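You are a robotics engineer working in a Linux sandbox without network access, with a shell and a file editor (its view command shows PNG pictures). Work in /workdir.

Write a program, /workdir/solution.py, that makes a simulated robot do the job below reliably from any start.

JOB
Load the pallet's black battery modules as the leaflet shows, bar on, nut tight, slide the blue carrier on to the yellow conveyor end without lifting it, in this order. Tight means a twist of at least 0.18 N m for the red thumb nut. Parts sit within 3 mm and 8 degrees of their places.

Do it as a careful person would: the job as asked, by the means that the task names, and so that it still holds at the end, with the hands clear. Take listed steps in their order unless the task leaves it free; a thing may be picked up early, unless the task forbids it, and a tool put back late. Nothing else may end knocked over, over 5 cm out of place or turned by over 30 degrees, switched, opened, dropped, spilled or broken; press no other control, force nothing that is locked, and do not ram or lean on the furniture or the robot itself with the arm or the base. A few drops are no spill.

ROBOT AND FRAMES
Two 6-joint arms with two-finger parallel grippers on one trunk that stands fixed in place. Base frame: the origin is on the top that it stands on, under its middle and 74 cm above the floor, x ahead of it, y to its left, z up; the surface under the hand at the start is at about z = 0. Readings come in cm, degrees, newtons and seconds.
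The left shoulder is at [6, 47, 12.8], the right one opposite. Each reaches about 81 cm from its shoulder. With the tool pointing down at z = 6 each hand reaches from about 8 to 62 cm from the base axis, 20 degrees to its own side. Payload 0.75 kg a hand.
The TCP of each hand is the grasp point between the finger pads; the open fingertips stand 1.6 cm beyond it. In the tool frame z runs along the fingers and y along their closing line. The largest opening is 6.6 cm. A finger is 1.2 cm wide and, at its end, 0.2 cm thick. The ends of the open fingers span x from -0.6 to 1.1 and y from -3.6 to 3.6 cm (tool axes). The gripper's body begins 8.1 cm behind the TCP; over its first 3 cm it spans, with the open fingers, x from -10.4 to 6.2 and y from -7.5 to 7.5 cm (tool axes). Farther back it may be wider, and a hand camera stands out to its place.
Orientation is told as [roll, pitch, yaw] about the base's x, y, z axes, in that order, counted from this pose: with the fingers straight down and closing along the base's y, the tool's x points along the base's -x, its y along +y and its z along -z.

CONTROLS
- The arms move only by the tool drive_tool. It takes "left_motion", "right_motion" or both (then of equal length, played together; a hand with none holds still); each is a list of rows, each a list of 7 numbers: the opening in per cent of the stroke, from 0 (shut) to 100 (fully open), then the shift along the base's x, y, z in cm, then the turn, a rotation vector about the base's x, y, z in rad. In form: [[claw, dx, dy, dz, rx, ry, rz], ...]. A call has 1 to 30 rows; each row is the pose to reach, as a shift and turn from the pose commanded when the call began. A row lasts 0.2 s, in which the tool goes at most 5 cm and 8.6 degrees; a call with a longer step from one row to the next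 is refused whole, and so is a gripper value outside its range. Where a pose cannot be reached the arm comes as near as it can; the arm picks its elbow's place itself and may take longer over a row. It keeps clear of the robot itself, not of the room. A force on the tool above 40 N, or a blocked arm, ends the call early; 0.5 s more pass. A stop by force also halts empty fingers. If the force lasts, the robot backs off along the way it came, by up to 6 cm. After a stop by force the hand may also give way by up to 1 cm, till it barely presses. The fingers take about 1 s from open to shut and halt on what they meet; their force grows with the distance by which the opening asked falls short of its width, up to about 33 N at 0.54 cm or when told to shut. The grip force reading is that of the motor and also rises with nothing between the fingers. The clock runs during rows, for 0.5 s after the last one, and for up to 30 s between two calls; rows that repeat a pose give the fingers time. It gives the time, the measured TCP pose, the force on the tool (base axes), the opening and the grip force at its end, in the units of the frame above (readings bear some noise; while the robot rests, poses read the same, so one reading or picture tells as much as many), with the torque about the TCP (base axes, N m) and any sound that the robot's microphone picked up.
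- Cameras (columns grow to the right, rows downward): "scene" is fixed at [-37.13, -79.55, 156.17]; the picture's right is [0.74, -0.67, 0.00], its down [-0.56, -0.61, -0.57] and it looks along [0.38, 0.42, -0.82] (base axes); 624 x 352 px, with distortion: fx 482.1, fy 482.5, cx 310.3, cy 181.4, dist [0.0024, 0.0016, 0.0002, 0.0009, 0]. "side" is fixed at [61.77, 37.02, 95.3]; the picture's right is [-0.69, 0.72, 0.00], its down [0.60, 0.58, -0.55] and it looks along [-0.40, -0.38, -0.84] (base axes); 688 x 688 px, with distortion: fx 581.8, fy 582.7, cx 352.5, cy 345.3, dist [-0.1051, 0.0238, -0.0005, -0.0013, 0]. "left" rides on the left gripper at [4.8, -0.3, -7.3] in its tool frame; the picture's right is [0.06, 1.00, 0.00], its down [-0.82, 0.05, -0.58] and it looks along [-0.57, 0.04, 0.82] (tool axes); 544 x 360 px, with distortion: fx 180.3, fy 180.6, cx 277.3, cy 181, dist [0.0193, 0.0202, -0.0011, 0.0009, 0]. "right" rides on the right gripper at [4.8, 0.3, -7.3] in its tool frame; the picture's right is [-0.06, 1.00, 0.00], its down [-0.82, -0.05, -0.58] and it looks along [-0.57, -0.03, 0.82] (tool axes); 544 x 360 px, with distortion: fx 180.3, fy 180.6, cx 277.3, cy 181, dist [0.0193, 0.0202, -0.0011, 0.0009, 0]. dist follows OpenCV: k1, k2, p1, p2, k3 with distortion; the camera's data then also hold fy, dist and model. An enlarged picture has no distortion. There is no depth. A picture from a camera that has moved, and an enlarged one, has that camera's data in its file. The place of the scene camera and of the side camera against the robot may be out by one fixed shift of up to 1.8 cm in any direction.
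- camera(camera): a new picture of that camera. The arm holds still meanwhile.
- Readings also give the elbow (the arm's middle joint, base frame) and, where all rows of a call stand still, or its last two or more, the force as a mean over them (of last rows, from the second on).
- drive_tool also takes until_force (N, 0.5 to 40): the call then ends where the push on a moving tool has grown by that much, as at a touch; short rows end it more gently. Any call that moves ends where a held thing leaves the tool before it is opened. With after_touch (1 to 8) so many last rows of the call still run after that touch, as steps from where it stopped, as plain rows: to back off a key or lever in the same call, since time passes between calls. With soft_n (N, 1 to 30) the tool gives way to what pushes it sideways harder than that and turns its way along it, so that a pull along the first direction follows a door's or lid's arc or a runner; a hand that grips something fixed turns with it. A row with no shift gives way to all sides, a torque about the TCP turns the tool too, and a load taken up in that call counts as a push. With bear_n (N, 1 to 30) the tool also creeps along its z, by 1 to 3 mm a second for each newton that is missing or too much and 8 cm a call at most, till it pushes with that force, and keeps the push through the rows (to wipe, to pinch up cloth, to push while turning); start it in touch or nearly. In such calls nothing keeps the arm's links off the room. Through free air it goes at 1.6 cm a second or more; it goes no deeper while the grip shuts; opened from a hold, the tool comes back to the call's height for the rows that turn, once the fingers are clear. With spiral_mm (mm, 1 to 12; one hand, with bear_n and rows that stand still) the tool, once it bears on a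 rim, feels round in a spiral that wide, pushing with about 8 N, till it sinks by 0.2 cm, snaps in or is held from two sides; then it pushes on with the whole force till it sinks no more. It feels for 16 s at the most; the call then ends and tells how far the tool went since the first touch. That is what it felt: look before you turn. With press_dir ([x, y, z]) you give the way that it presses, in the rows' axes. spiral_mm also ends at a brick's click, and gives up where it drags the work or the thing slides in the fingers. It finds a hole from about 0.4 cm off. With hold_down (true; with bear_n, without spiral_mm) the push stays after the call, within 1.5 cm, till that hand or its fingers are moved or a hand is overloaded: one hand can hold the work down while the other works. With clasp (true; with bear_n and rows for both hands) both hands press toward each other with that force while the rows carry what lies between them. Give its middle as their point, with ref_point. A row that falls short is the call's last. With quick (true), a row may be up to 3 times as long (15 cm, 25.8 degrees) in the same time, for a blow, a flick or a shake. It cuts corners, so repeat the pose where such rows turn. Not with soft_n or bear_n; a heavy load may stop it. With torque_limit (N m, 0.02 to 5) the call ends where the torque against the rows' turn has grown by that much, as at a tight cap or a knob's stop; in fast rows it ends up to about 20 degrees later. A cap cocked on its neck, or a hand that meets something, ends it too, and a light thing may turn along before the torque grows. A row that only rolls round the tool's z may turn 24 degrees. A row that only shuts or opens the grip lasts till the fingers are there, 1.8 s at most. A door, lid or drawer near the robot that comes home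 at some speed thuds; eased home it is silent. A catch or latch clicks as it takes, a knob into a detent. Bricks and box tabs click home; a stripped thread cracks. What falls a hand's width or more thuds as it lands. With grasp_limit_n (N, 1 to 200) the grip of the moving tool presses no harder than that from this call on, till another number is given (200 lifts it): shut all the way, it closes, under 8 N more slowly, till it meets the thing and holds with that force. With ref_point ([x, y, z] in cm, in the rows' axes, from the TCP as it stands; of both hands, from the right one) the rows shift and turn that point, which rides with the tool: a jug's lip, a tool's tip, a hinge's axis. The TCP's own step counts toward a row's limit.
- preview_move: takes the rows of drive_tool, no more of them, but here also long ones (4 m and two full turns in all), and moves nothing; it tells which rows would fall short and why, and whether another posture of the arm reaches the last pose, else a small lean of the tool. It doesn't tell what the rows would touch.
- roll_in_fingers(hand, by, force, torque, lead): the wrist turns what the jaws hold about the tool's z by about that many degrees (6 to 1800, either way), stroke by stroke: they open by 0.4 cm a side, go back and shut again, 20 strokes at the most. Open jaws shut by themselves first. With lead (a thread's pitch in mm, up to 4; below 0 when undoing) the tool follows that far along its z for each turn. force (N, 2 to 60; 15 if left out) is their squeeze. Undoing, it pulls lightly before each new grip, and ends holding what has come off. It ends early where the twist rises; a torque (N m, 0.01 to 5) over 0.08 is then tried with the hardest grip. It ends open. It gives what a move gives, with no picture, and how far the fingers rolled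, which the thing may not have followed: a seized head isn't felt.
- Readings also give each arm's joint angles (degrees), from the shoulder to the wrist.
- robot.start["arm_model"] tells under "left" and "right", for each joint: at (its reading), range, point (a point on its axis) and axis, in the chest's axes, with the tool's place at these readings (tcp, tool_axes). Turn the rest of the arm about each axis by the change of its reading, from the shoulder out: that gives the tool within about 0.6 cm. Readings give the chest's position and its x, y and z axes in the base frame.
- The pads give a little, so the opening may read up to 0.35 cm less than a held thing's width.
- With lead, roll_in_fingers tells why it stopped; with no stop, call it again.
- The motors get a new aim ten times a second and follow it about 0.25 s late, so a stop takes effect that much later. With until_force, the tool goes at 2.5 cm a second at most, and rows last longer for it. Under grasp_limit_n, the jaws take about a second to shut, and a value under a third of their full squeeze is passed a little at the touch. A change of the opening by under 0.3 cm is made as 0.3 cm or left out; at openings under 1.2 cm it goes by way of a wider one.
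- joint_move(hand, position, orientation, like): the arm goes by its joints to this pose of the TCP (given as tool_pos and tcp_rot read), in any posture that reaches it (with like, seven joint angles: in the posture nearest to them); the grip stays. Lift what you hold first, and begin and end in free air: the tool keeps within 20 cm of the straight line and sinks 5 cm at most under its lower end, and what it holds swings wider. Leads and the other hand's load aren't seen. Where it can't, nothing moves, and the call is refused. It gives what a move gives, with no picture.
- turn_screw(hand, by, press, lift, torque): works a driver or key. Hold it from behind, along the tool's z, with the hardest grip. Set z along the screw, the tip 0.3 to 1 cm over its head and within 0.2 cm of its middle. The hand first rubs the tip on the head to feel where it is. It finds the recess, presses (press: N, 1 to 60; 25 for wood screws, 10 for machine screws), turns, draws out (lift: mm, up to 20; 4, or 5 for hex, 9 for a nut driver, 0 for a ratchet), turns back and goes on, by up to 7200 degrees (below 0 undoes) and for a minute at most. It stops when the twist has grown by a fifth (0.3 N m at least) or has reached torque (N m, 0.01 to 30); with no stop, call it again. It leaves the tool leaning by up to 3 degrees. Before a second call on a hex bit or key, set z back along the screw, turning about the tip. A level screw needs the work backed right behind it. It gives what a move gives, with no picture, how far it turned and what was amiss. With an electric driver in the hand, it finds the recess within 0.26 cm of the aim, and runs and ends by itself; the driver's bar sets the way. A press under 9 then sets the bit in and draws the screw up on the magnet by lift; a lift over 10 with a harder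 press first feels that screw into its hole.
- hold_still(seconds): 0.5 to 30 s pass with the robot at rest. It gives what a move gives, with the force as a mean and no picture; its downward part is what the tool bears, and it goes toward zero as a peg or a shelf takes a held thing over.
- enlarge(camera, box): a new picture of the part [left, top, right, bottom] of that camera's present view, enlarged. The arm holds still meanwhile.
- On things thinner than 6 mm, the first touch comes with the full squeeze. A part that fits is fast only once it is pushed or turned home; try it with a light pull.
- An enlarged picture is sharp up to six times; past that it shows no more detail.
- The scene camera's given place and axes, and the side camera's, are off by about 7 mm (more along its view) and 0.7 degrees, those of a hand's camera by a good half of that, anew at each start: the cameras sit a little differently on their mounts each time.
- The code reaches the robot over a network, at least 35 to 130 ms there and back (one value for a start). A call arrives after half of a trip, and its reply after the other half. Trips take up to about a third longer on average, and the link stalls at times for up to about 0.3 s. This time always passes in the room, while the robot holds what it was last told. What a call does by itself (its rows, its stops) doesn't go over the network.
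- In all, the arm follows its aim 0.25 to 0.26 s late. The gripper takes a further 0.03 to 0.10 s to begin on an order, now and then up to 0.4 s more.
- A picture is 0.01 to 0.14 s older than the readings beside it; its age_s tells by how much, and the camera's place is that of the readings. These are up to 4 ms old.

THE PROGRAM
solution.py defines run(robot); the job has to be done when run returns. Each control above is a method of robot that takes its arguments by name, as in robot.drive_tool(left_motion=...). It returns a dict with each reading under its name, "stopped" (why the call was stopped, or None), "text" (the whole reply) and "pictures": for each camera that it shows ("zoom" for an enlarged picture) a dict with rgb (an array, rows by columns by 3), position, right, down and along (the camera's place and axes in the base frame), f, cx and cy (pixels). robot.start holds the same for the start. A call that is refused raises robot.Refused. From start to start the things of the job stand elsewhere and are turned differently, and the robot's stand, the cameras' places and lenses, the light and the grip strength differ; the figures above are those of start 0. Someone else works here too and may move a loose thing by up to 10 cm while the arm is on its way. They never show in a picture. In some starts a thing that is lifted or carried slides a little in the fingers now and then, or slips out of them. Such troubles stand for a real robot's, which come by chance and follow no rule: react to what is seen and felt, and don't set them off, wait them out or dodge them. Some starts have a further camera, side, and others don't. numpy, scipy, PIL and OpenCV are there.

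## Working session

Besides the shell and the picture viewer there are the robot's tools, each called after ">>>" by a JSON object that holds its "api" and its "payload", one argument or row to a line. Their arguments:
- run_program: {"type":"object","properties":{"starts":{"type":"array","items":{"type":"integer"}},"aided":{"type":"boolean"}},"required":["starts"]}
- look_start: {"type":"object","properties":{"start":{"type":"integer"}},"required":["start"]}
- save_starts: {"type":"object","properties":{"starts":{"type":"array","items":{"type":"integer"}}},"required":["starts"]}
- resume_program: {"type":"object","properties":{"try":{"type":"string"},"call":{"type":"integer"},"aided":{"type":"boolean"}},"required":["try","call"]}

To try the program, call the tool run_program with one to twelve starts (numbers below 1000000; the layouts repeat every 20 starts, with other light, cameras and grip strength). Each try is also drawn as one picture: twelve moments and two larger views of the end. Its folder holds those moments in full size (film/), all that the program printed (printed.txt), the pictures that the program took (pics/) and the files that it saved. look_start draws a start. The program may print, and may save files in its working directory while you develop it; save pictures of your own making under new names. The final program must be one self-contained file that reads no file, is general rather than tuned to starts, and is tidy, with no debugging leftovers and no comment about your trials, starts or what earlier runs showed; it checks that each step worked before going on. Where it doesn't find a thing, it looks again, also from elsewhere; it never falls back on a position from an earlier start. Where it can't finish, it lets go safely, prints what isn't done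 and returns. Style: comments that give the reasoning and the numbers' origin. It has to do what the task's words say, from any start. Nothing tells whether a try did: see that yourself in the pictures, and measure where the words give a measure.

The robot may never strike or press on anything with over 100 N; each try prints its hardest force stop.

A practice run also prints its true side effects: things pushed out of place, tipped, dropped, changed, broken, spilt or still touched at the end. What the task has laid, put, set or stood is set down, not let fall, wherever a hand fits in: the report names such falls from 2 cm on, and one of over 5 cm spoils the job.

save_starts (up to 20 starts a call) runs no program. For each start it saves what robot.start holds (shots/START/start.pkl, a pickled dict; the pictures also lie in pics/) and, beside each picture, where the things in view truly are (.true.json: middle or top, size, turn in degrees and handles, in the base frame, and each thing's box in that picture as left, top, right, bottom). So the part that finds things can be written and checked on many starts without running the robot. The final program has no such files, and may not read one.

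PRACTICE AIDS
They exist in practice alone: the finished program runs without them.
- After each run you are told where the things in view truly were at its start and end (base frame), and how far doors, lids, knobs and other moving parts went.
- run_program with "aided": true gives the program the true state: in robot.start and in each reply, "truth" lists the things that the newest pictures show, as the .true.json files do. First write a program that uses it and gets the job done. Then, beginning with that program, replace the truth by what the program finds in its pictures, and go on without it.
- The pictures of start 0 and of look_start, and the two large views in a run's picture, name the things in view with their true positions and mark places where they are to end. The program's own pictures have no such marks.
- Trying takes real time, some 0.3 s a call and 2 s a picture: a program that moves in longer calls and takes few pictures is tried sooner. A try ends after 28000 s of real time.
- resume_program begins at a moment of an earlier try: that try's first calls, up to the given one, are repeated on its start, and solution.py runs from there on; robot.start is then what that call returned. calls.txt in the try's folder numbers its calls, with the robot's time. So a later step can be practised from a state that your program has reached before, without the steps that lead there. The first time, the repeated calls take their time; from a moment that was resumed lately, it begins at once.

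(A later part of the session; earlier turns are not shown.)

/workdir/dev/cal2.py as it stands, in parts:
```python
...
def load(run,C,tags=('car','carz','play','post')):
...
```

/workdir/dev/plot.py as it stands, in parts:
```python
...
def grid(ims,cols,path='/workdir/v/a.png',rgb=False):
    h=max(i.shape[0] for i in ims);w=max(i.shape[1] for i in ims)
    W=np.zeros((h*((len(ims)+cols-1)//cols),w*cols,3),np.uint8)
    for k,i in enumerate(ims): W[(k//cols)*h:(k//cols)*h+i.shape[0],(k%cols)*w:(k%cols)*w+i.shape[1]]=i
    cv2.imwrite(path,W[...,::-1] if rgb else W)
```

```bash
cd /workdir && cat src/b_vision.py
```

```text
# ---------------------------------------------------------------------------------------------
# Vision. A thing is modelled by its edges: each row holds a point, the edge's direction there and
# the direction toward the brighter side. Edges hold under any exposure and colour cast.

def sample(image, pixels):
    pixels = np.asarray(pixels, np.float32)
    grid = pixels.reshape(-1, pixels.shape[-2], 2)
    values = cv2.remap(image, grid, None, cv2.INTER_LINEAR, borderMode=cv2.BORDER_REPLICATE)
    return values.reshape(pixels.shape[:-1] + image.shape[2:])


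def told_pose(picture):
    axes = np.array([picture["right"], picture["down"], picture["along"]]).T
    return frame(Rotation.from_matrix(axes).as_matrix(), picture["position"])


class View:
    """A picture with its camera's pose; `free` is 1 where no finger or border is in the way."""

    def __init__(self, picture, pose):
        self.pose = pose
        self.rgb = np.asarray(picture["rgb"], np.float32)
        self.grey = cv2.GaussianBlur(self.rgb.mean(axis=2), (0, 0), 0.7)
        self.focus = np.array([picture["f"], picture.get("fy", picture["f"])])
        self.centre = np.array([picture["cx"], picture["cy"]])
        self.dist = np.array(picture.get("dist", np.zeros(5)), float)
        self.free = np.zeros(self.grey.shape, np.float32)
        self.free[4:-4, 4:-4] = 1

    def pix(self, points, pose=None):
        local = at(inv(self.pose if pose is None else pose), points)
        depth = np.maximum(local[..., 2], 0.5)
        x, y = np.clip(local[..., 0] / depth, -4, 4), np.clip(local[..., 1] / depth, -4, 4)
        k1, k2, p1, p2, k3 = self.dist
        r2 = x * x + y * y
        gain = 1 + r2 * (k1 + r2 * (k2 + r2 * k3))
        bent = [x * gain + 2 * p1 * x * y + p2 * (r2 + 2 * x * x),
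                y * gain + p1 * (r2 + 2 * y * y) + 2 * p2 * x * y]
        return np.stack(bent, axis=-1) * self.focus + self.centre

    def shows(self, points):
        return sample(self.free, self.pix(points)) > 0.99

    def cover(self, points):
        """Mark what lies behind the convex hull of these points as hidden."""
        hull = cv2.convexHull(np.rint(np.clip(self.pix(points), -3e4, 3e4)).astype(np.int32))
        cv2.fillConvexPoly(self.free, hull, 0)
        cv2.polylines(self.free, [hull], True, 0, 7)

    def flat(self, pose, reach, per_cm):
        """The pixels of a square of pose's xy plane, for a picture of it as from straight above."""
        steps = np.arange(-round(reach * per_cm), round(reach * per_cm) + 1) / per_cm
        grid = np.stack(np.broadcast_arrays(steps[None, :], steps[:, None], 0.0), axis=-1)
        return self.pix(at(pose, grid))

    def eye(self, pose):
        """The camera's place in a thing's frame."""
        return at(inv(pose), self.pose[:3, 3])


def circle(centre, radius, count, brighter):
    """brighter is 1 where the outside is the brighter side, -1 where the inside is."""
    angle = (np.arange(count) + 0.5) * 2 * np.pi / count
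    out = np.c_[np.cos(angle), np.sin(angle), np.zeros(count)]
    return np.c_[np.asarray(centre) + radius * out, np.cross(UP, out), out * brighter]


def line(a, b, count, brighter):
    a, b = np.asarray(a, float), np.asarray(b, float)
    part = (np.arange(count)[:, None] + 0.5) / count
    return np.c_[a + part * (b - a), np.tile(unit(b - a), (count, 1)), np.tile(brighter, (count, 1))]


def rectangle(half_x, half_y, z, counts, brighter):
    """counts: points on each side along x and on each side along y."""
    return np.vstack(
        [line((-half_x, s * half_y, z), (half_x, s * half_y, z), counts[0], (0, s * brighter, 0))
         for s in (-1, 1)]
        + [line((s * half_x, -half_y, z), (s * half_x, half_y, z), counts[1], (s * brighter, 0, 0))
           for s in (-1, 1)])


def unhidden(view, pose, edges, cylinders):
    """The edges that no cylinder (pose of its top, radius, length) hides from the camera."""
    keep = np.ones(len(edges), bool)
    for top, radius, length in cylinders:
        start = at(inv(top) @ pose, edges[:, :3])
        ray = view.eye(top) - start
        rise = np.where(abs(ray[:, 2]) < 1e-6, 1e-6, ray[:, 2])
        ends = np.sort([(-length - 0.1 - start[:, 2]) / rise, (0.1 - start[:, 2]) / rise], axis=0)
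        low, high = np.maximum(ends[0], 0), np.minimum(ends[1], 1)
        nearest = -(start[:, :2] * ray[:, :2]).sum(1) / ((ray[:, :2] ** 2).sum(1) + 1e-9)
        miss = norm(start[:, :2] + np.clip(nearest, low, high)[:, None] * ray[:, :2], axis=1)
        keep &= (low > high) | (miss > radius + 0.1)
    return edges[keep]


def seek(image, pixels, normals, width):
    """Offset (to a fraction of a pixel) and strength of the best step up along each normal."""
    steps = np.arange(-width - 1, width + 1.01, 0.5)
    along = normals[:, ::-1] * [1, -1]
    across = pixels[:, None] + steps[:, None] * normals[:, None]
    profile = sum(sample(image, across + k * along[:, None]) for k in (-1.2, 0, 1.2)) / 3
    slope, steps = profile[:, 2:] - profile[:, :-2], steps[2:-2]
    inner = slope[:, 1:-1]
    peak = (inner >= slope[:, 2:]) & (inner >= slope[:, :-2])
    best = np.argmax(np.sqrt(np.maximum(inner, 0)) * peak * np.exp(-0.5 * (steps / width) ** 2), 1)
    row = np.arange(len(slope))
    a, b, c = slope[row, best], slope[row, best + 1], slope[row, best + 2]
    return steps[best] + 0.25 * (a - c) / np.minimum(a - 2 * b + c, -1e-6), b * peak[row, best]


class Fit:
    """A fitted pose; `count` edge points, `share` of those in sight, lie on an edge."""

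    def __init__(self, pose, share=0.0, count=0, weight=np.zeros((6, 6))):
        self.pose, self.share, self.count, self.weight = pose, share, count, weight


def track(view, expected, cov, edges, start=None, widths=(6, 4, 3, 2, 2, 1.5), image=None):
    """Pull a pose on to the picture's edges, in narrowing bands; cov keeps it near `expected`."""
    image = view.grey if image is None else image
    pose = expected if start is None else start
    prior = inv(cov)
    for width in widths:
        seen = edges[view.shows(at(pose, edges[:, :3]))] if len(edges) else edges
        if len(seen) < 8:
            return Fit(pose)
        points = seen[:, :3]
        pixels = view.pix(at(pose, points))
        normals = unit(view.pix(at(pose, points + 0.01 * seen[:, 3:6])) - pixels)[:, ::-1] * [1, -1]
        bright = view.pix(at(pose, points + 0.01 * seen[:, 6:9])) - pixels
        normals *= np.sign((bright * normals).sum(1))[:, None]
        offset, strength = seek(image, pixels, normals, width)
        trust = np.clip((strength - 1.5) / 4, 0, 1)         # grain makes slopes of 1 to 2 levels
        jac = np.array([((view.pix(at(shifted(pose, step), points)) - pixels) * normals).sum(1)
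                        for step in np.eye(6) * 1e-3]).T * 1e3
        step = np.zeros(6)
        for _ in range(4):
            miss = (offset - jac @ step) / (0.25 * width)
            weights = trust / (1 + miss ** 2) ** 2 / (0.5 * width) ** 2
            weight = jac.T @ (jac * weights[:, None])
            pull = jac.T @ (weights * offset) - prior @ gap(expected, pose)
            step = np.linalg.solve(weight + prior, pull)
        pose = shifted(pose, step)
    good = (trust > 0.3) & (abs(offset - jac @ step) < 0.9)
    return Fit(pose, good.mean(), int(good.sum()), weight)


def scan(view, pose, edges, reach, per_cm, turns=(0,), scales=(1,), top=3, image=None):
    """Best places for a flat thing within `reach` of a pose, as starts for track().

    The picture is rectified to the thing's plane, and the edges' directions are matched at every
    place in it. A scale other than 1 stands for a thing that is nearer to the camera or farther.
    """
    height = np.median(edges[:, 2])
    rim = int(norm(edges[:, :2], axis=1).max() * max(scales) * per_cm) + 3
    half = int(reach * per_cm)
    pixels = view.flat(pose @ frame(place=UP * height), (rim + half) / per_cm, per_cm)
    flat = cv2.GaussianBlur(sample(view.grey if image is None else image, pixels), (0, 0), 0.7)
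    free = sample(view.free, pixels)
    gx, gy = cv2.Sobel(flat, -1, 1, 0) / 8, cv2.Sobel(flat, -1, 0, 1) / 8
    size = np.hypot(gx, gy) + 1.5
    answers = []
    for angle in np.arange(16) * np.pi / 8:
        agree = np.maximum((gx * np.cos(angle) + gy * np.sin(angle)) / size, 0) ** 4 * free
        agree = cv2.dilate(agree.astype(np.float32), np.ones((3, 3), np.uint8))
        # An edge in plain sight that isn't there counts against a place; a hidden one doesn't.
        answers.append(cv2.GaussianBlur(agree - 0.15 * free, (0, 0), 0.8))
    found = []
    for turn in turns:
        sides = edges[:, 6:9] @ about_z(turn).T
        bins = np.rint(np.arctan2(sides[:, 1], sides[:, 0]) * 8 / np.pi).astype(int) % 16
        for scale in scales:
            cells = np.rint(edges[:, :3] @ about_z(turn).T * scale * per_cm).astype(int) + rim
            score = sum(answers[b][y:y + 2 * half + 1, x:x + 2 * half + 1]
                        for (x, y, _), b in zip(cells, bins)) / len(edges)
            peaks = (score == cv2.dilate(score, np.ones((9, 9), np.uint8))) & (score > 0.02)
            found += [(score[y, x], (x - half) / per_cm, (y - half) / per_cm, turn, scale)
                      for y, x in zip(*np.nonzero(peaks))]
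    places, starts = [], []
    for _, x, y, turn, scale in sorted(found, reverse=True):
        if all(np.hypot(x - a, y - b) > 0.8 for a, b in places):
            start = pose @ frame(about_z(turn), (x, y, 0))
            start[:3, 3] += (at(start, UP * height) - view.pose[:3, 3]) * (1 / scale - 1)
            places.append((x, y))
            starts.append(start)
            if len(starts) == top:
                break
    return starts


def best_of(fits):
    return max(fits, key=lambda fit: fit.count, default=Fit(np.eye(4)))


def blobs(view, middle, reach, test):
    """Patches of a colour on a level plane, the largest first, as (area, outline points)."""
    per_cm = 4
    pixels = view.flat(frame(place=middle), reach, per_cm)
    mask = test(*np.moveaxis(sample(view.rgb, pixels), -1, 0)) & (sample(view.free, pixels) > 0.99)
    mask = cv2.morphologyEx(mask.astype(np.uint8), cv2.MORPH_OPEN, np.ones((3, 3), np.uint8))
    outlines = cv2.findContours(mask, cv2.RETR_EXTERNAL, cv2.CHAIN_APPROX_NONE)[0]
    patches = [(cv2.contourArea(o) / per_cm ** 2, o[:, 0] / per_cm - reach + np.asarray(middle)[:2])
               for o in outlines]
    return sorted(patches, key=lambda patch: -patch[0])


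def long_axis_pose(outline, height):
    """Pose of the smallest rectangle round an outline, its long side along y."""
    (x, y), (a, b), angle = cv2.minAreaRect(outline.astype(np.float32))
    yaw = (angle + (90 if a > b else 0) + 90) % 180 - 90
    return frame(about_z(yaw), (x, y, height))


def is_blue(r, g, b):
    return (b > 1.45 * r) & (b > 1.25 * g) & (b > 35)


def is_red(r, g, b):
    return (r > 1.7 * g) & (r > 1.5 * b) & (r > 60)


def is_brown(r, g, b):
    return (r > 1.12 * g) & (r > 1.35 * b) & (g > b) & (r > 35)


def rim_edges(count):
    return np.vstack([circle((x, y, 0), radius, count, brighter) for x, y in POCKETS
                      for radius, brighter in ((RIM_IN, 1), (RIM_OUT, -1))])


def lid_edges(view, pose, count=48):
    """Both walls of the lid's groove, but for the side where the lip hides it from the camera."""
    edges = np.vstack([circle(UP * LID_Z, LID_R, count, -1), circle(UP * LIP_Z, LIP_R, count, 1)])
    sight = view.eye(pose) - edges[:, :3]
    toward = (unit(edges[:, :2]) * sight[:, :2]).sum(1) / abs(sight[:, 2])
    return edges[toward < 0.35]     # the groove, 1 mm wide and 1.7 mm deep, closes up at 0.6


def with_lid_line(view, pose):
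    """The module's pose turned so that y runs along its lid's line, within a quarter turn."""
    angles = np.arange(-90, 90, 1.0)
    strip = np.stack(np.broadcast_arrays(np.linspace(-0.25, 0.25, 21)[:, None],
                                         np.linspace(-1.45, 1.45, 30)[None, :], LID_Z), axis=-1)
    points = np.array([strip @ about_z(angle).T for angle in angles])
    profile = np.median(sample(view.grey, view.pix(at(pose, points))), axis=2)
    valley = (profile[:, :-6] + profile[:, 6:]) / 2 - profile[:, 3:-3]
    score = valley.max(axis=1)
    score = np.roll(score, 1) + score + np.roll(score, -1)
    return pose @ frame(about_z(angles[np.argmax(score)]))


def finger_edges(width):
    """Outline of both fingertips, which are darker than nearly anything behind them."""
    edges = []
    for side in (-1, 1):
        back, front = (np.array([x, side * width / 2, TIP_Z]) for x in TIP_X)
        outer = front + (0, side * 0.25, 0)
        edges += [line(back, front, 10, (0, -side, 0)),
                  line(back, back + 2 * np.array([-0.355, side * 0.1, -1]), 16, (0, -side, 0)),
                  line(outer, outer + 1.2 * np.array([0.215, side * 0.41, -1]), 16, (1, 0, 0.5))]
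    return np.vstack(edges)
```

```bash
cd /workdir && cat src/c_arm.py
```

```text
# ---------------------------------------------------------------------------------------------
# The arms

def finger_points(width, side, length=9.6):
    """Points on a finger: a wedge that grows from its tip to the size given for the body."""
    return np.array([(x, side * (width / 2 + y), TIP_Z - h)
                     for h in np.arange(0, length + 0.01, 0.4)
                     for x in np.linspace(TIP_X[0] - 0.2 * h, TIP_X[1] + (0.22 if h < 6 else 0.33) * h, 4)
                     for y in (0, 0.2 + 0.43 * h)])


def gripper_points(width):
    """The fingers, and the undersides of their rail, of the front mount and of the camera."""
    rail = [(x, y, -8.1) for x in (-3.5, 0, 3.5) for y in np.linspace(-7.5, 7.5, 11)]
    mount = [(x, y, -8.1) for x in np.linspace(-10.4, 6.2, 12) for y in (-3, 0, 3)]
    camera = [(x, y, -6.2) for x in (3.5, 6.2) for y in (-1.5, 1.5)]
    return np.vstack([finger_points(width, -1), finger_points(width, 1), rail, mount, camera])


def clearance(points, pillars):
    """Least distance of points from upright pillars (x, y, radius, top)."""
    pillars = np.asarray(pillars, float)
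    aside = norm(points[:, None, :2] - pillars[:, :2], axis=2) - pillars[:, 2]
    return np.maximum(aside, points[:, None, 2] - pillars[:, 3]).min()


class Arm:
    """One arm. Its poses are true ones: the readings' joint angles plus calibrated offsets."""

    JOINTS = [0, 1, 3, 4, 5, 6]     # the readings list seven angles; the third joint doesn't exist
    # Friction leaves each joint this far behind its command (measured by small steps to and fro).
    BAND = np.radians([0.13, 0.9, 0.48, 0.14, 0.2, 0.18])

    def __init__(self, robot, side):
        self.robot, self.side = robot, side
        self.sign = 1 if side == "left" else -1
        model, chest = robot.start["arm_model"][side], np.array(robot.start["chest position"])
        self.zero = np.radians(model["at"])[self.JOINTS]
        self.limits = np.radians(model["range"])[self.JOINTS]
        self.limits[2, 0] = np.radians(14)      # the elbow is straight at 11 degrees: never flip it
        self.points = np.array(model["point"])[self.JOINTS] + chest
        self.axes = unit(np.array(model["axis"])[self.JOINTS])
        self.tool = frame(Rotation.from_matrix(np.array(model["tool_axes"]).T).as_matrix(),
                          np.array(model["tcp"]) + chest)
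        self.offset = np.zeros(6)
        self.lag = np.zeros(6)                  # how far each joint's command leads the joint
        self.opening = STROKE                   # the opening asked for
        self.read(robot.start)
        picture = robot.start["pictures"].get(side) or robot.camera(camera=side)["pictures"][side]
        self.told_mount = inv(self.forward(self.q)) @ told_pose(picture)
        self.mount = self.told_mount
        self.whole = View(picture, told_pose(picture))

    def forward(self, q, jacobian=False):
        pose, axes, points = np.eye(4), [], []
        for axis, point, angle in zip(self.axes, self.points, q - self.zero):
            axes.append(pose[:3, :3] @ axis)
            points.append(at(pose, point))
            turn = rot(axis * angle)
            pose = pose @ frame(turn, point - turn @ point)
        pose = pose @ self.tool
        if jacobian:
            return pose, np.c_[np.cross(axes, pose[:3, 3] - np.array(points)), axes].T
        return pose

    def inverse(self, pose, q):
        """Joint angles near q for a pose, and by how much they miss it."""
        weights = np.array([1, 1, 1, 20, 20, 20])   # a turn counts as at the 20 cm of the hand
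        for _ in range(40):
            now, jac = self.forward(q, jacobian=True)
            miss, jac = gap(now, pose) * weights, jac * weights[:, None]
            if norm(miss) < 1e-3:
                break
            step = np.linalg.solve(jac.T @ jac + np.eye(6) * (0.05 + 2 * norm(miss)), jac.T @ miss)
            q = np.clip(q + step, *self.limits.T)
        return q, norm(miss)

    def reaches(self, pose):
        """Whether the pose leaves the elbow and the wrist room for corrections."""
        if not -126 <= self.sign * heading(pose) <= 51:     # any two headings lie under 180 apart
            return False
        out = pose[:2, 3] - self.points[1, :2]
        waist = -self.sign * np.degrees(np.arctan2(out[1], out[0]))
        guess = np.radians([waist, 15, 70, 0, 95, waist + self.sign * heading(pose)])
        q, miss = self.inverse(pose, np.clip(guess, *self.limits.T))
        q = np.degrees(q)
        return miss < 0.02 and 27 < q[2] < 168 and 15 < q[4] < 122 and abs(q[5]) < 168

    def drawn_in(self, pose):
        """The pose, moved toward the shoulder as far as it takes to be reached."""
        inward = unit((self.points[1] - pose[:3, 3]) * [1, 1, 0])
        for distance in np.arange(0, 45, 1.5):
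            nearer = frame(pose[:3, :3], pose[:3, 3] + inward * distance)
            if self.reaches(nearer):
                return nearer
        return None

    def read(self, reply):
        self.reply = reply
        turn = Rotation.from_euler("xyz", reply[self.side + "_tcp_rot"], degrees=True).as_matrix()
        told = frame(turn @ DOWN, reply[self.side + "_tool_pos"])
        # The pose is told more finely than the joint angles are.
        self.q = self.inverse(told, np.radians(reply[self.side + "_joint angles"])[self.JOINTS])[0]
        self.width = reply[self.side + "_grip_width"]

    @property
    def pose(self):
        return self.forward(self.q + self.offset)

    def drive(self, commands, **options):
        """Send commanded poses, the first being the present one, within the limits of a row."""
        poses = [commands[0]]
        for a, b in zip(commands, commands[1:]):
            step = gap(a, b)
            parts = int(max(norm(step[:3]) / 4.8, norm(step[3:]) / np.radians(8.2))) + 1
            poses += [shifted(a, step * k / parts) for k in range(1, parts + 1)]
        claw = float(np.clip(100 * self.opening / STROKE, 0, 100))
        for first in range(0, len(poses) - 1, 30):
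            rows = [[claw] + gap(poses[first], pose).tolist() for pose in poses[first + 1:first + 31]]
            self.read(self.robot.drive_tool(**{self.side + "_motion": rows}, **options))
            if self.reply["stopped"]:
                return False
        return True

    def move(self, *waypoints, speed=4.0, pressing=False, **options):
        """Go through the waypoints in straight lines, at `speed` cm a row; False if stopped.

        Each joint is commanded ahead by its friction band in the direction in which it moves,
        which keeps the lines straight where a joint turns round.
        """
        q, lag, start = self.q, self.lag, self.pose
        commands = [self.forward(q + lag)]
        for goal in waypoints:
            step = gap(start, goal)
            rows = max(norm(step[:3]) / speed, np.degrees(norm(step[3:])) / (1.8 * speed))
            pace = np.ones(int(rows) + (2 if rows > 0.6 else 1))
            pace[[0, -1]] = 0.5                 # gentle starts and stops keep the corners sharp
            for part in np.cumsum(pace) / pace.sum():
                ahead = self.inverse(shifted(start, step * part), q + self.offset)[0] - self.offset
                q, lag = ahead, np.clip(lag + 10 * (ahead - q), -self.BAND, self.BAND)
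                commands.append(self.forward(q + lag))
            start = goal
        before = self.q
        arrived = self.drive(commands + commands[-1:], **options)
        self.lag = lag
        if arrived and pressing:
            self.lag = q + lag - self.q         # the command lies beyond what the hand rests on
        elif arrived and abs(q - before).max() < 0.05:
            self.lag = np.clip(q + lag - self.q, -self.BAND, self.BAND)
        return arrived

    def settle(self, goal, point=(0, 0, TIP_Z), within=0.06, tries=4):
        """Correct until a point that rides with the tool is that near its place, sideways."""
        for _ in range(tries):
            miss = at(goal, point) - at(self.pose, point)
            turn = np.degrees(norm(gap(self.pose, goal)[3:]))
            if norm(miss[:2]) < within and abs(miss[2]) < 0.12 + 2 * within and turn < 0.5 + 4 * within:
                break
            if not self.move(goal):
                return False
        return True

    def grip(self, opening):
        self.opening = min(opening, STROKE)
        self.drive([self.forward(self.q + self.lag)] * 3)

    def look(self, points=None, margin=12, widest=340):
        """A picture from the hand: whole, or enlarged to what it holds of these points."""
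        if points is None:
            picture = self.robot.camera(camera=self.side)["pictures"][self.side]
        else:
            size = np.array(self.whole.grey.shape[::-1])
            pixels = np.clip(self.whole.pix(points, self.pose @ self.mount), 0, size)
            low, high = pixels.min(axis=0) - margin, pixels.max(axis=0) + margin
            # Past six times there is no more detail; under 1.6 times rims and grooves blur away.
            half = size / 2 * np.clip(((high - low) / size).max(), 1 / 6, widest / size[0])
            middle = np.clip((low + high) / 2, half, size - half)
            box = [int(round(x)) for x in (*(middle - half), *(middle + half))]
            picture = self.robot.enlarge(camera=self.side, box=box)["pictures"]["zoom"]
        self.q = self.inverse(told_pose(picture) @ inv(self.told_mount), self.q)[0]
        view = View(picture, self.pose @ self.mount)
        for side in (-1, 1):
            view.cover(at(self.pose, finger_points(self.width, side, 7.2)))
        return view


def calibrate(arms, sights, fingers, carrier):
    """Fit the arms' joint offsets and camera mounts, and the carrier's place, to what was seen.

    sights: (arm, joint readings, carrier in the camera's frame, weight of that fit).
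    fingers: for an arm, the tool in the camera's frame, as its fingertips show it.
    """
    # What is known beforehand: offsets of about 2 degrees, mounts off by 4 mm and 0.4 degrees.
    sigma = np.concatenate([np.radians([2] * 6), [0.4] * 3, np.radians([0.4] * 3)])
    floor = spread(0.025, 0.025, 0.06, 0.05)        # what six offsets leave unexplained
    whiten = [np.linalg.cholesky(inv(inv(weight) + floor)).T for *_, weight in sights]
    finger_sigma = np.concatenate([[0.05, 0.04, 0.03], np.radians([1, 1, 0.25])])

    def unpack(x):
        parts = {arm: x[3 + 12 * k:15 + 12 * k] * sigma for k, arm in enumerate(arms)}
        place = frame(about_z(heading(carrier) + x[2]), (*(carrier[:2, 3] + x[:2]), RIM_Z))
        return place, {arm: (p[:6], shifted(arm.told_mount, p[6:])) for arm, p in parts.items()}

    def misses(x):
        place, models = unpack(x)
        rows = [x[:3] / 10, x[3:]]
        for (arm, q, seen, _), scale in zip(sights, whiten):
            offset, mount = models[arm]
            rows.append(scale @ gap(place, arm.forward(q + offset) @ mount @ seen))
        for arm, seen in fingers.items():
            rows.append(gap(np.eye(4), models[arm][1] @ seen) / finger_sigma)
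        return np.concatenate(rows)

    fit = least_squares(misses, np.zeros(3 + 12 * len(arms)))
    fit = least_squares(misses, fit.x, loss="soft_l1", f_scale=2)
    place, models = unpack(fit.x)
    for arm in arms:
        arm.offset, arm.mount = models[arm]
    return place, np.sqrt(np.mean(fit.fun ** 2))
```

```bash
cd /workdir && ls dev runs shots/0 shots/0/* && cat dev/plot.py && cat mont.py && cat shots/0/pics/000_side.true.json | head -c 5000
```

```text
shots/0/start.pkl

dev:
an_j.py
an_j2.py
ba.py
cal1.py
cal2.py
e1.py
e2.py
e3.py
geo.py
meas1.py
meas2.py
meas3.py
mv.py
plot.py
trk.py
xlib.py

runs:
002_start1
003_start9
004_start9
005_start3
005_start9
006_start29

shots/0:
pics
start.pkl

shots/0/pics:
000_left.json
000_left.png
000_left.true.json
000_right.json
000_right.png
000_right.true.json
000_scene.json
000_scene.png
000_scene.true.json
000_side.json
000_side.png
000_side.true.json
import numpy as np,cv2
def panel(series,title='',w=260,h=190,line=False):
    im=np.full((h,w,3),255,np.uint8)
    X=np.concatenate([np.asarray(s[0],float) for s in series]);Y=np.concatenate([np.asarray(s[1],float) for s in series])
    x0,x1,y0,y1=np.nanmin(X),np.nanmax(X)+1e-9,np.nanmin(Y),np.nanmax(Y)+1e-9
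    f=lambda x,y:(int(10+(x-x0)/(x1-x0)*(w-20)),int(h-15-(y-y0)/(y1-y0)*(h-35)))
    cv2.line(im,f(x0,0),f(x1,0),(200,200,200));cv2.line(im,f(0,y0),f(0,y1),(200,200,200))
    for s,c in zip(series,[(200,0,0),(0,0,220),(0,150,0),(0,0,0),(200,0,200),(0,170,170)]):
        P=[f(x,y) for x,y in zip(*s) if np.isfinite(x+y)]
        for p in P: cv2.circle(im,p,1,c,-1)
        if line: cv2.polylines(im,[np.array(P)],False,c)
    cv2.putText(im,f'{title} y[{y0:.2f},{y1:.2f}]',(2,12),0,.4,(0,0,0));cv2.putText(im,f'x[{x0:.2f},{x1:.2f}]',(2,h-2),0,.4,(0,0,0))
    cv2.rectangle(im,(0,0),(w-1,h-1),(0,0,0));return im
def grid(ims,cols,path='/workdir/v/a.png',rgb=False):
    h=max(i.shape[0] for i in ims);w=max(i.shape[1] for i in ims)
    W=np.zeros((h*((len(ims)+cols-1)//cols),w*cols,3),np.uint8)
    for k,i in enumerate(ims): W[(k//cols)*h:(k//cols)*h+i.shape[0],(k%cols)*w:(k%cols)*w+i.shape[1]]=i
    cv2.imwrite(path,W[...,::-1] if rgb else W)
import sys,glob
from PIL import Image
out,cols=sys.argv[1],int(sys.argv[2])
fs=sys.argv[3:]
ims=[Image.open(f) for f in fs]
w=max(i.size[0] for i in ims);h=max(i.size[1] for i in ims)
W=Image.new('RGB',(w*cols,h*((len(ims)+cols-1)//cols)))
for k,im in enumerate(ims): W.paste(im,((k%cols)*w,(k//cols)*h))
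W.save(out)
{"time_s": 0.0, "things": [{"name": "compact battery module", "centre": [40.2, 34.3, 8.3], "size": [4.6, 4.6, 8.6], "yaw": -109.0, "tilt": 0, "foot_top_z": [4.0, 12.6], "box": [420, 548, 460, 593]}, {"name": "compact battery module", "centre": [40.0, 27.5, 8.3], "size": [4.6, 4.6, 8.6], "yaw": -60.0, "tilt": 0, "foot_top_z": [4.0, 12.6], "box": [386, 515, 422, 561]}, {"name": "compact battery module", "centre": [39.5, 20.8, 8.3], "size": [4.6, 4.6, 8.6], "yaw": -128.0, "tilt": 0, "foot_top_z": [4.0, 12.6], "box": [357, 481, 389, 528]}, {"name": "compact battery module", "centre": [39.2, 14.0, 8.3], "size": [4.6, 4.6, 8.6], "yaw": -95.0, "tilt": 0, "foot_top_z": [4.0, 12.6], "box": [325, 450, 356, 497]}, {"name": "compact battery module", "centre": [31.2, 34.6, 8.3], "size": [4.6, 4.6, 8.6], "yaw": -78.0, "tilt": 0, "foot_top_z": [4.0, 12.6], "box": [458, 503, 500, 550]}, {"name": "compact battery module", "centre": [30.9, 27.8, 8.3], "size": [4.6, 4.6, 8.6], "yaw": -87.0, "tilt": 0, "foot_top_z": [4.0, 12.6], "box": [426, 472, 464, 519]}, {"name": "compact battery module", "centre": [30.8, 21.1, 8.3], "size": [4.6, 4.6, 8.6], "yaw": -109.0, "tilt": 0, "foot_top_z": [4.0, 12.6], "box": [395, 443, 430, 490]}, {"name": "compact battery module", "centre": [30.6, 14.2, 8.3], "size": [4.6, 4.6, 8.6], "yaw": -119.0, "tilt": 0, "foot_top_z": [4.0, 12.6], "box": [365, 414, 396, 461]}, {"name": "hold-down bar", "centre": [42.7, -28.5, 5.5], "size": [24.4, 5.0, 1.0], "yaw": -83.0, "tilt": 0, "foot_top_z": [5.0, 6.0], "box": [111, 298, 221, 385]}, {"name": "red thumb nut", "centre": [44.7, -44.9, 5.7], "size": [3.0, 3.0, 1.4], "yaw": -83.0, "tilt": 0, "foot_top_z": [5.0, 6.4], "box": [97, 288, 115, 304]}, {"name": "blue carrier", "centre": [27.5, -10.2, 10.4], "size": [27.0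, 15.0, 12.3], "yaw": -90.0, "tilt": 0, "foot_top_z": [4.2, 16.5], "box": [215, 287, 367, 422]}, {"name": "conveyor roller", "centre": [27.5, -24.3, 3.0], "moves": "turns", "axis": [1.0, 0.0, 0.0], "pivot": [27.5, -24.3, 3.0], "now": 0.0, "shut_open": [0.0, 360.0], "box": [211, 294, 258, 332]}, {"name": "shallow cardboard tray", "centre": [35.3, 24.3, 5.0], "size": [29.0, 18.4, 2.8], "yaw": -92.0, "tilt": 0, "foot_top_z": [3.6, 6.4], "box": [301, 412, 518, 622]}, {"name": "quarter pallet", "centre": [35.3, 24.3, 1.8], "size": [29.6, 19.0, 3.6], "yaw": -92.0, "tilt": 0, "foot_top_z": [0.0, 3.6], "box": [298, 483, 516, 630]}, {"name": "conveyor roller", "centre": [27.5, -29.3, 3.0], "moves": "turns", "axis": [1.0, 0.0, 0.0], "pivot": [27.5, -29.3, 3.0], "now": 0.0, "shut_open": [0.0, 360.0], "box": [195, 279, 246, 322]}, {"name": "conveyor roller", "centre": [27.5, -34.4, 3.0], "moves": "turns", "axis": [1.0, 0.0, 0.0], "pivot": [27.5, -34.4, 3.0], "now": 0.0, "shut_open": [0.0, 360.0], "box": [180, 262, 240, 309]}]}
```

View /workdir/start0/pics/000_side.png

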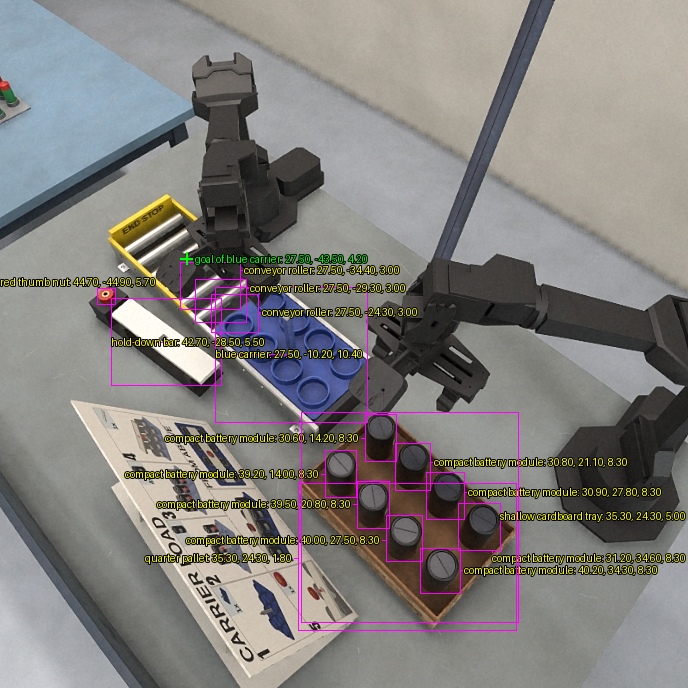

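View /workdir/start0/pics/000_scene.png

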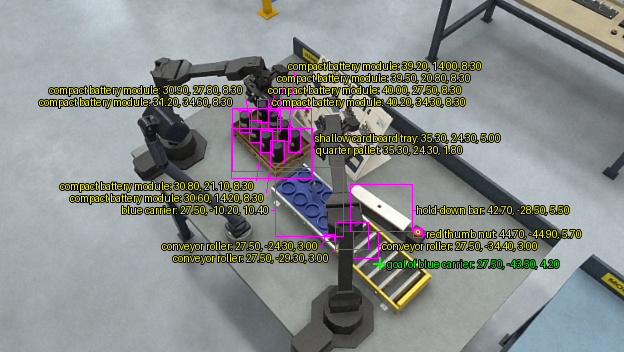

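```bash
cd /workdir && cat dev/e3.py && cat > /tmp/a.py <<'E'
import pickle,sys,numpy as np
sys.path.insert(0,'dev')
from plot import grid
L=pickle.load(open('runs/006_start29/log.pkl','rb'))
log=L['log']
print(log[0].keys(), log[0]['pic'].keys())
print([ (i,l['tag']) for i,l in enumerate(log)])
grid([np.asarray(log[i]['pic']['rgb']) for i in (0,1,27,28,29,63,64,65,66)],3,rgb=True)
E
python3 /tmp/a.py
```

```text
def run(robot):
    rng=np.random.default_rng(1)
    th=robot.start['truth']; th=th['things'] if isinstance(th,dict) else th
    get=lambda n:[np.array(t['centre']) for t in th if n in t['name']]
    C=get('carrier')[0]*[1,1,0];B=get('bar')[0]*[1,1,0];N=get('nut')[0]*[1,1,0];M=np.mean(get('module'),0)*[1,1,0]
    Z2=(141,0,413,180)
    L,R=Arm(robot,'left'),Arm(robot,'right')
    for A,sg in((L,1),(R,-1)):
        A.read(L.r)
        A.go([24,sg*20,28],rpy())
        k=0
        while k<16:
            yaw=rng.uniform(-110,20)*sg; f=np.array([np.cos(np.radians(yaw)),np.sin(np.radians(yaw)),0])
            p=C-f*rng.uniform(0,9)+[rng.uniform(-4,4),sg*rng.uniform(-3,10),rng.uniform(21,28)]
            Rm=rpy(rng.uniform(-12,12),rng.uniform(-15,15),yaw)
            q,e=A.ik(frame(Rm,p),A.q)
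            if e>.01 or q[2]<np.radians(22) or q[4]>np.radians(122): continue
            k+=1
            A.go(p,Rm,n=3 if k<6 else 1); A.shot('car')
            if k%5==0: A.shot('carz',Z2)
        # play: the same pose reached from either side
        p=C+[-2,sg*8,22];Rm=rpy(0,0,-60*sg)
        for d,w in(((3,0,0),0),((-3,0,0),0),((0,0,3),8),((0,3,0),-8)):
            A.go(p+d,rpy(0,0,-60*sg+w));A.go(p,Rm,n=2);A.shot('play',Z2)
        # the post from close by
        for yaw in(-30*sg,-90*sg):
            A.go(C+[0,0,21],rpy(0,0,yaw));A.shot('post',(187,60,367,180));A.shot('post')
        if A is L:
            A.go([24,20,26],rpy())
            A.go(M+[-3,0,21],rpy());A.shot('pal',Z2);A.shot('pal')
            A.go(M+[-4.4,3.4,17],rpy());A.shot('pal',Z2)
            A.go([22,60,24],rpy(0,0,0));A.go([30,66,15],rpy(0,0,0))
        else:
            A.go(B+[0,-1,24],rpy(0,0,90));A.go(B+[0,0,12],rpy(0,0,90));A.shot('bar',Z2);A.shot('bar')
            A.go(N+[0,0,12],rpy(0,0,20));A.shot('nut',(217,80,337,160));A.shot('nut')
            A.go([34,-66,20],rpy(0,0,0))
        for c in(100,60,20):
            A.move(A.T,claw=c,hold=5);A.shot('fing');A.shot('fingz',(177,110,377,240))
        A.move(A.T,claw=100,hold=5)
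    dump(robot)
dict_keys(['tag', 'side', 'cam', 'zoom', 'pic', 'q', 'lag', 'T', 'read', 'truth']) dict_keys(['position', 'right', 'down', 'along', 'f', 'cx', 'cy', 'fy', 'dist', 'model', 'age_s', 'rgb'])
[(0, 'car'), (1, 'car'), (2, 'car'), (3, 'car'), (4, 'car'), (5, 'carz'), (6, 'car'), (7, 'car'), (8, 'car'), (9, 'car'), (10, 'car'), (11, 'carz'), (12, 'car'), (13, 'car'), (14, 'car'), (15, 'car'), (16, 'car'), (17, 'carz'), (18, 'car'), (19, 'play'), (20, 'play'), (21, 'play'), (22, 'play'), (23, 'post'), (24, 'post'), (25, 'post'), (26, 'post'), (27, 'pal'), (28, 'pal'), (29, 'pal'), (30, 'fing'), (31, 'fingz'), (32, 'fing'), (33, 'fingz'), (34, 'fing'), (35, 'fingz'), (36, 'car'), (37, 'car'), (38, 'car'), (39, 'car'), (40, 'car'), (41, 'carz'), (42, 'car'), (43, 'car'), (44, 'car'), (45, 'car'), (46, 'car'), (47, 'carz'), (48, 'car'), (49, 'car'), (50, 'car'), (51, 'car'), (52, 'car'), (53, 'carz'), (54, 'car'), (55, 'play'), (56, 'play'), (57, 'play'), (58, 'play'), (59, 'post'), (60, 'post'), (61, 'post'), (62, 'post'), (63, 'bar'), (64, 'bar'), (65, 'nut'), (66, 'nut'), (67, 'fing'), (68, 'fingz'), (69, 'fing'), (70, 'fingz'), (71, 'fing'), (72, 'fingz')]
```

View /workdir/v/a.png

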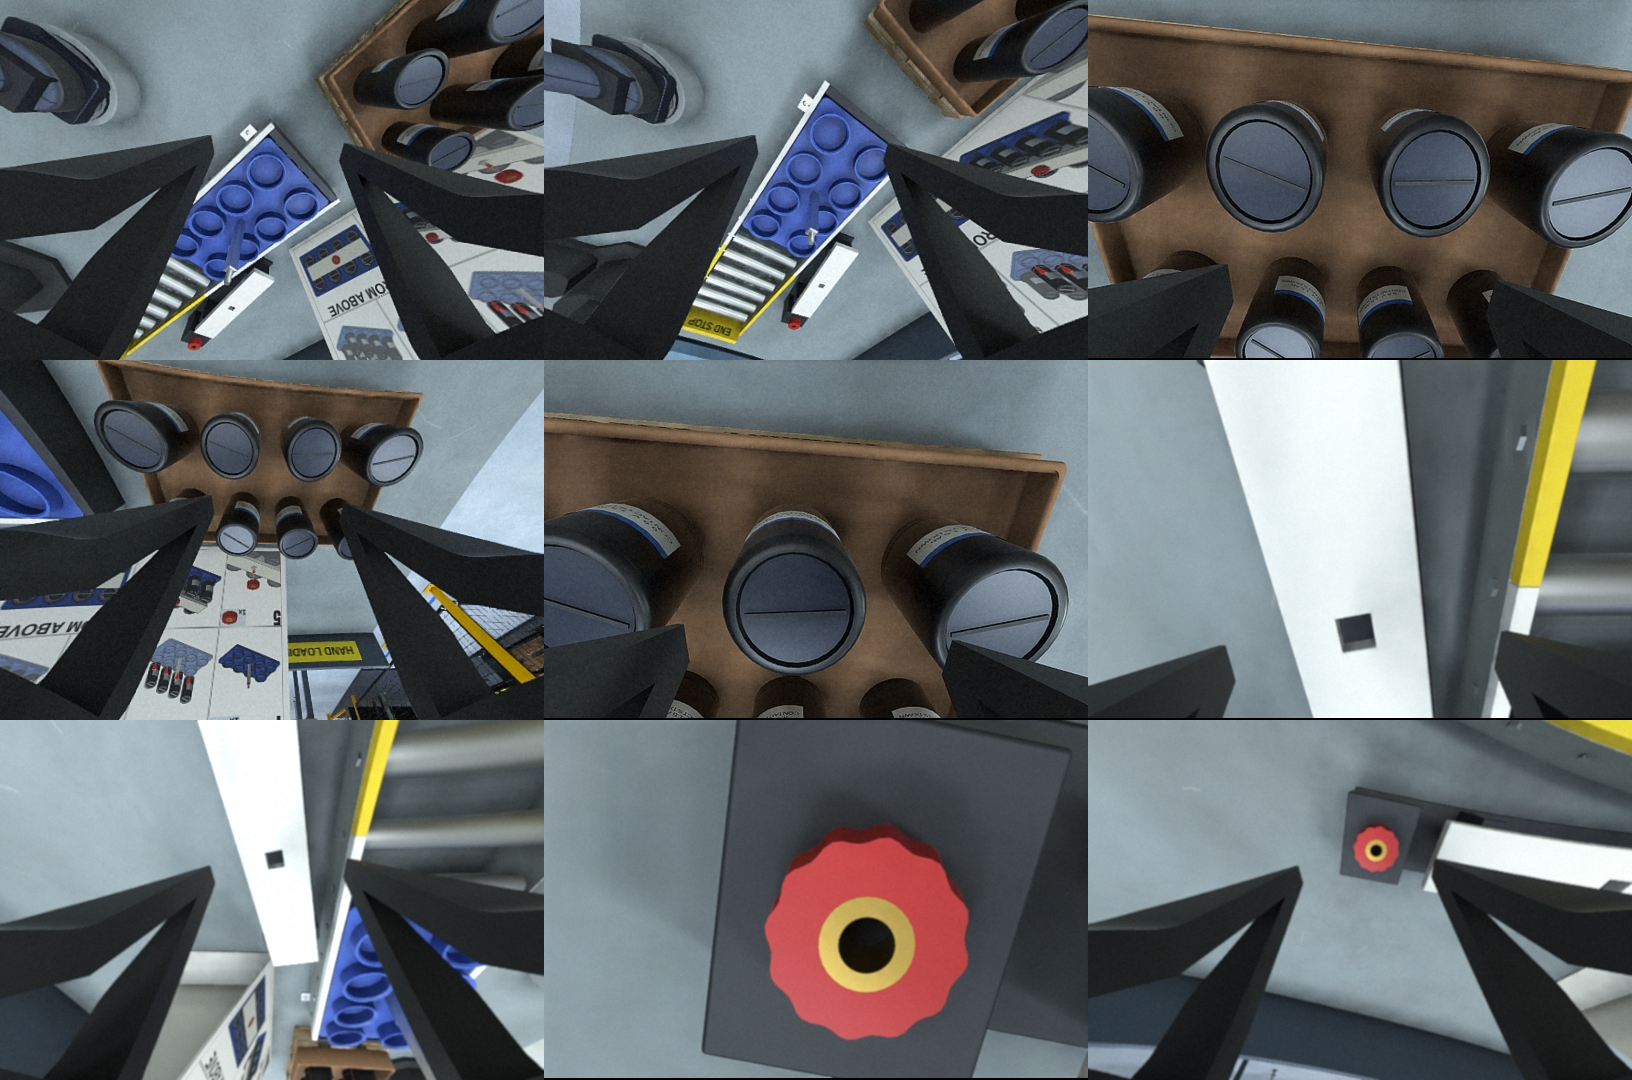

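```bash
cd /workdir && cat > /tmp/a.py <<'E'
import json,glob,numpy as np
names=set()
for s in range(20):
    th={}
    mods={}
    for f in glob.glob(f'shots/{s}/pics/*.true.json'):
        for t in json.load(open(f))['things']:
            names.add(t['name'])
            if 'module' in t['name']: mods[tuple(t['centre'])]=t
            else: th[t['name']]=t
    M=np.array([m[:2] for m in mods])
    d=np.linalg.norm(M-[6,47],axis=1)
    lf=[(k,v['centre'],v.get('size'),v.get('yaw')) for k,v in th.items() if 'leaf' in k or 'stand' in k or 'sheet' in k]
    print(s,len(M),'reachL',d.min().round(),d.max().round(),'xmax',M[:,0].max(),'ymin',M[:,1].min(),'car',th['blue carrier']['centre'][:2],'bar',th.get('hold-down bar',{}).get('centre'),lf)
print(names)
E
python3 /tmp/a.py; python3 mont.py v/b.png 4 shots/{1,2,6,7,10,11,13,14}/pics/000_side.png; python3 -c "
from PIL import Image
im=Image.open('/workdir/v/b.png');im.resize((im.size[0]*2//3,im.size[1]*2//3)).save('/workdir/v/b.png')"
```

```text
0 8 reachL 28.0 47.0 xmax 40.2 ymin 14.0 car [27.5, -10.2] bar [42.7, -28.5, 5.5] []
1 8 reachL 25.0 46.0 xmax 34.7 ymin 10.7 car [32.5, -15.2] bar [46.5, -39.4, 5.5] [('loading leaflet', [63.4, -15.2, 13.3], [42.0, 19.3, 26.5], -89.0)]
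2 8 reachL 21.0 43.0 xmax 29.3 ymin 9.3 car [32.5, -15.2] bar [49.8, -35.8, 5.5] []
3 8 reachL 26.0 37.0 xmax 41.3 ymin 22.3 car [27.5, -0.2] bar [44.7, -27.3, 5.5] []
4 8 reachL 21.0 42.0 xmax 30.6 ymin 9.0 car [32.5, -15.2] bar [48.4, -36.6, 5.5] []
5 8 reachL 22.0 44.0 xmax 27.1 ymin 6.9 car [32.5, -15.2] bar [48.4, -31.0, 5.5] []
6 8 reachL 23.0 37.0 xmax 37.7 ymin 26.3 car [32.5, 4.8] bar [48.6, -13.5, 5.5] []
7 8 reachL 18.0 40.0 xmax 27.4 ymin 11.4 car [27.5, -10.2] bar [41.7, -24.6, 5.5] []
8 8 reachL 25.0 44.0 xmax 35.4 ymin 10.6 car [32.5, -15.2] bar [48.8, -42.1, 5.5] []
9 8 reachL 20.0 34.0 xmax 34.7 ymin 26.9 car [27.5, -0.2] bar [41.8, -18.4, 5.5] []
10 8 reachL 24.0 36.0 xmax 39.1 ymin 29.5 car [32.5, 4.8] bar [46.3, -7.7, 5.5] []
11 8 reachL 24.0 36.0 xmax 38.9 ymin 25.9 car [27.5, -0.2] bar [40.2, -26.9, 5.5] []
12 8 reachL 24.0 45.0 xmax 38.1 ymin 14.5 car [32.5, -10.2] bar [49.8, -37.9, 5.5] []
13 8 reachL 28.0 49.0 xmax 48.6 ymin 19.9 car [32.5, -5.2] bar [46.5, -18.3, 5.5] []
14 8 reachL 28.0 44.0 xmax 37.2 ymin 9.4 car [27.5, -15.2] bar [46.3, -29.9, 5.5] []
15 8 reachL 19.0 40.0 xmax 25.5 ymin 9.6 car [27.5, -15.2] bar [43.0, -29.4, 5.5] [('loading leaflet', [62.0, -14.0, 13.3], [42.0, 19.3, 26.5], -101.0)]
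16 8 reachL 22.0 42.0 xmax 29.9 ymin 9.8 car [32.5, -15.2] bar [48.9, -40.3, 5.5] []
17 8 reachL 20.0 42.0 xmax 26.1 ymin 8.7 car [32.5, -15.2] bar [47.4, -29.3, 5.5] []
18 8 reachL 25.0 46.0 xmax 35.7 ymin 11.7 car [32.5, -15.2] bar [48.6, -31.2, 5.5] []
19 8 reachL 37.0 52.0 xmax 50.3 ymin 16.6 car [32.5, -5.2] bar [48.9, -16.9, 5.5] []
{'conveyor roller', 'loading leaflet', 'quarter pallet', 'blue carrier', 'shallow cardboard tray', 'compact battery module', 'hold-down bar', 'bar rest', 'red thumb nut'}
```

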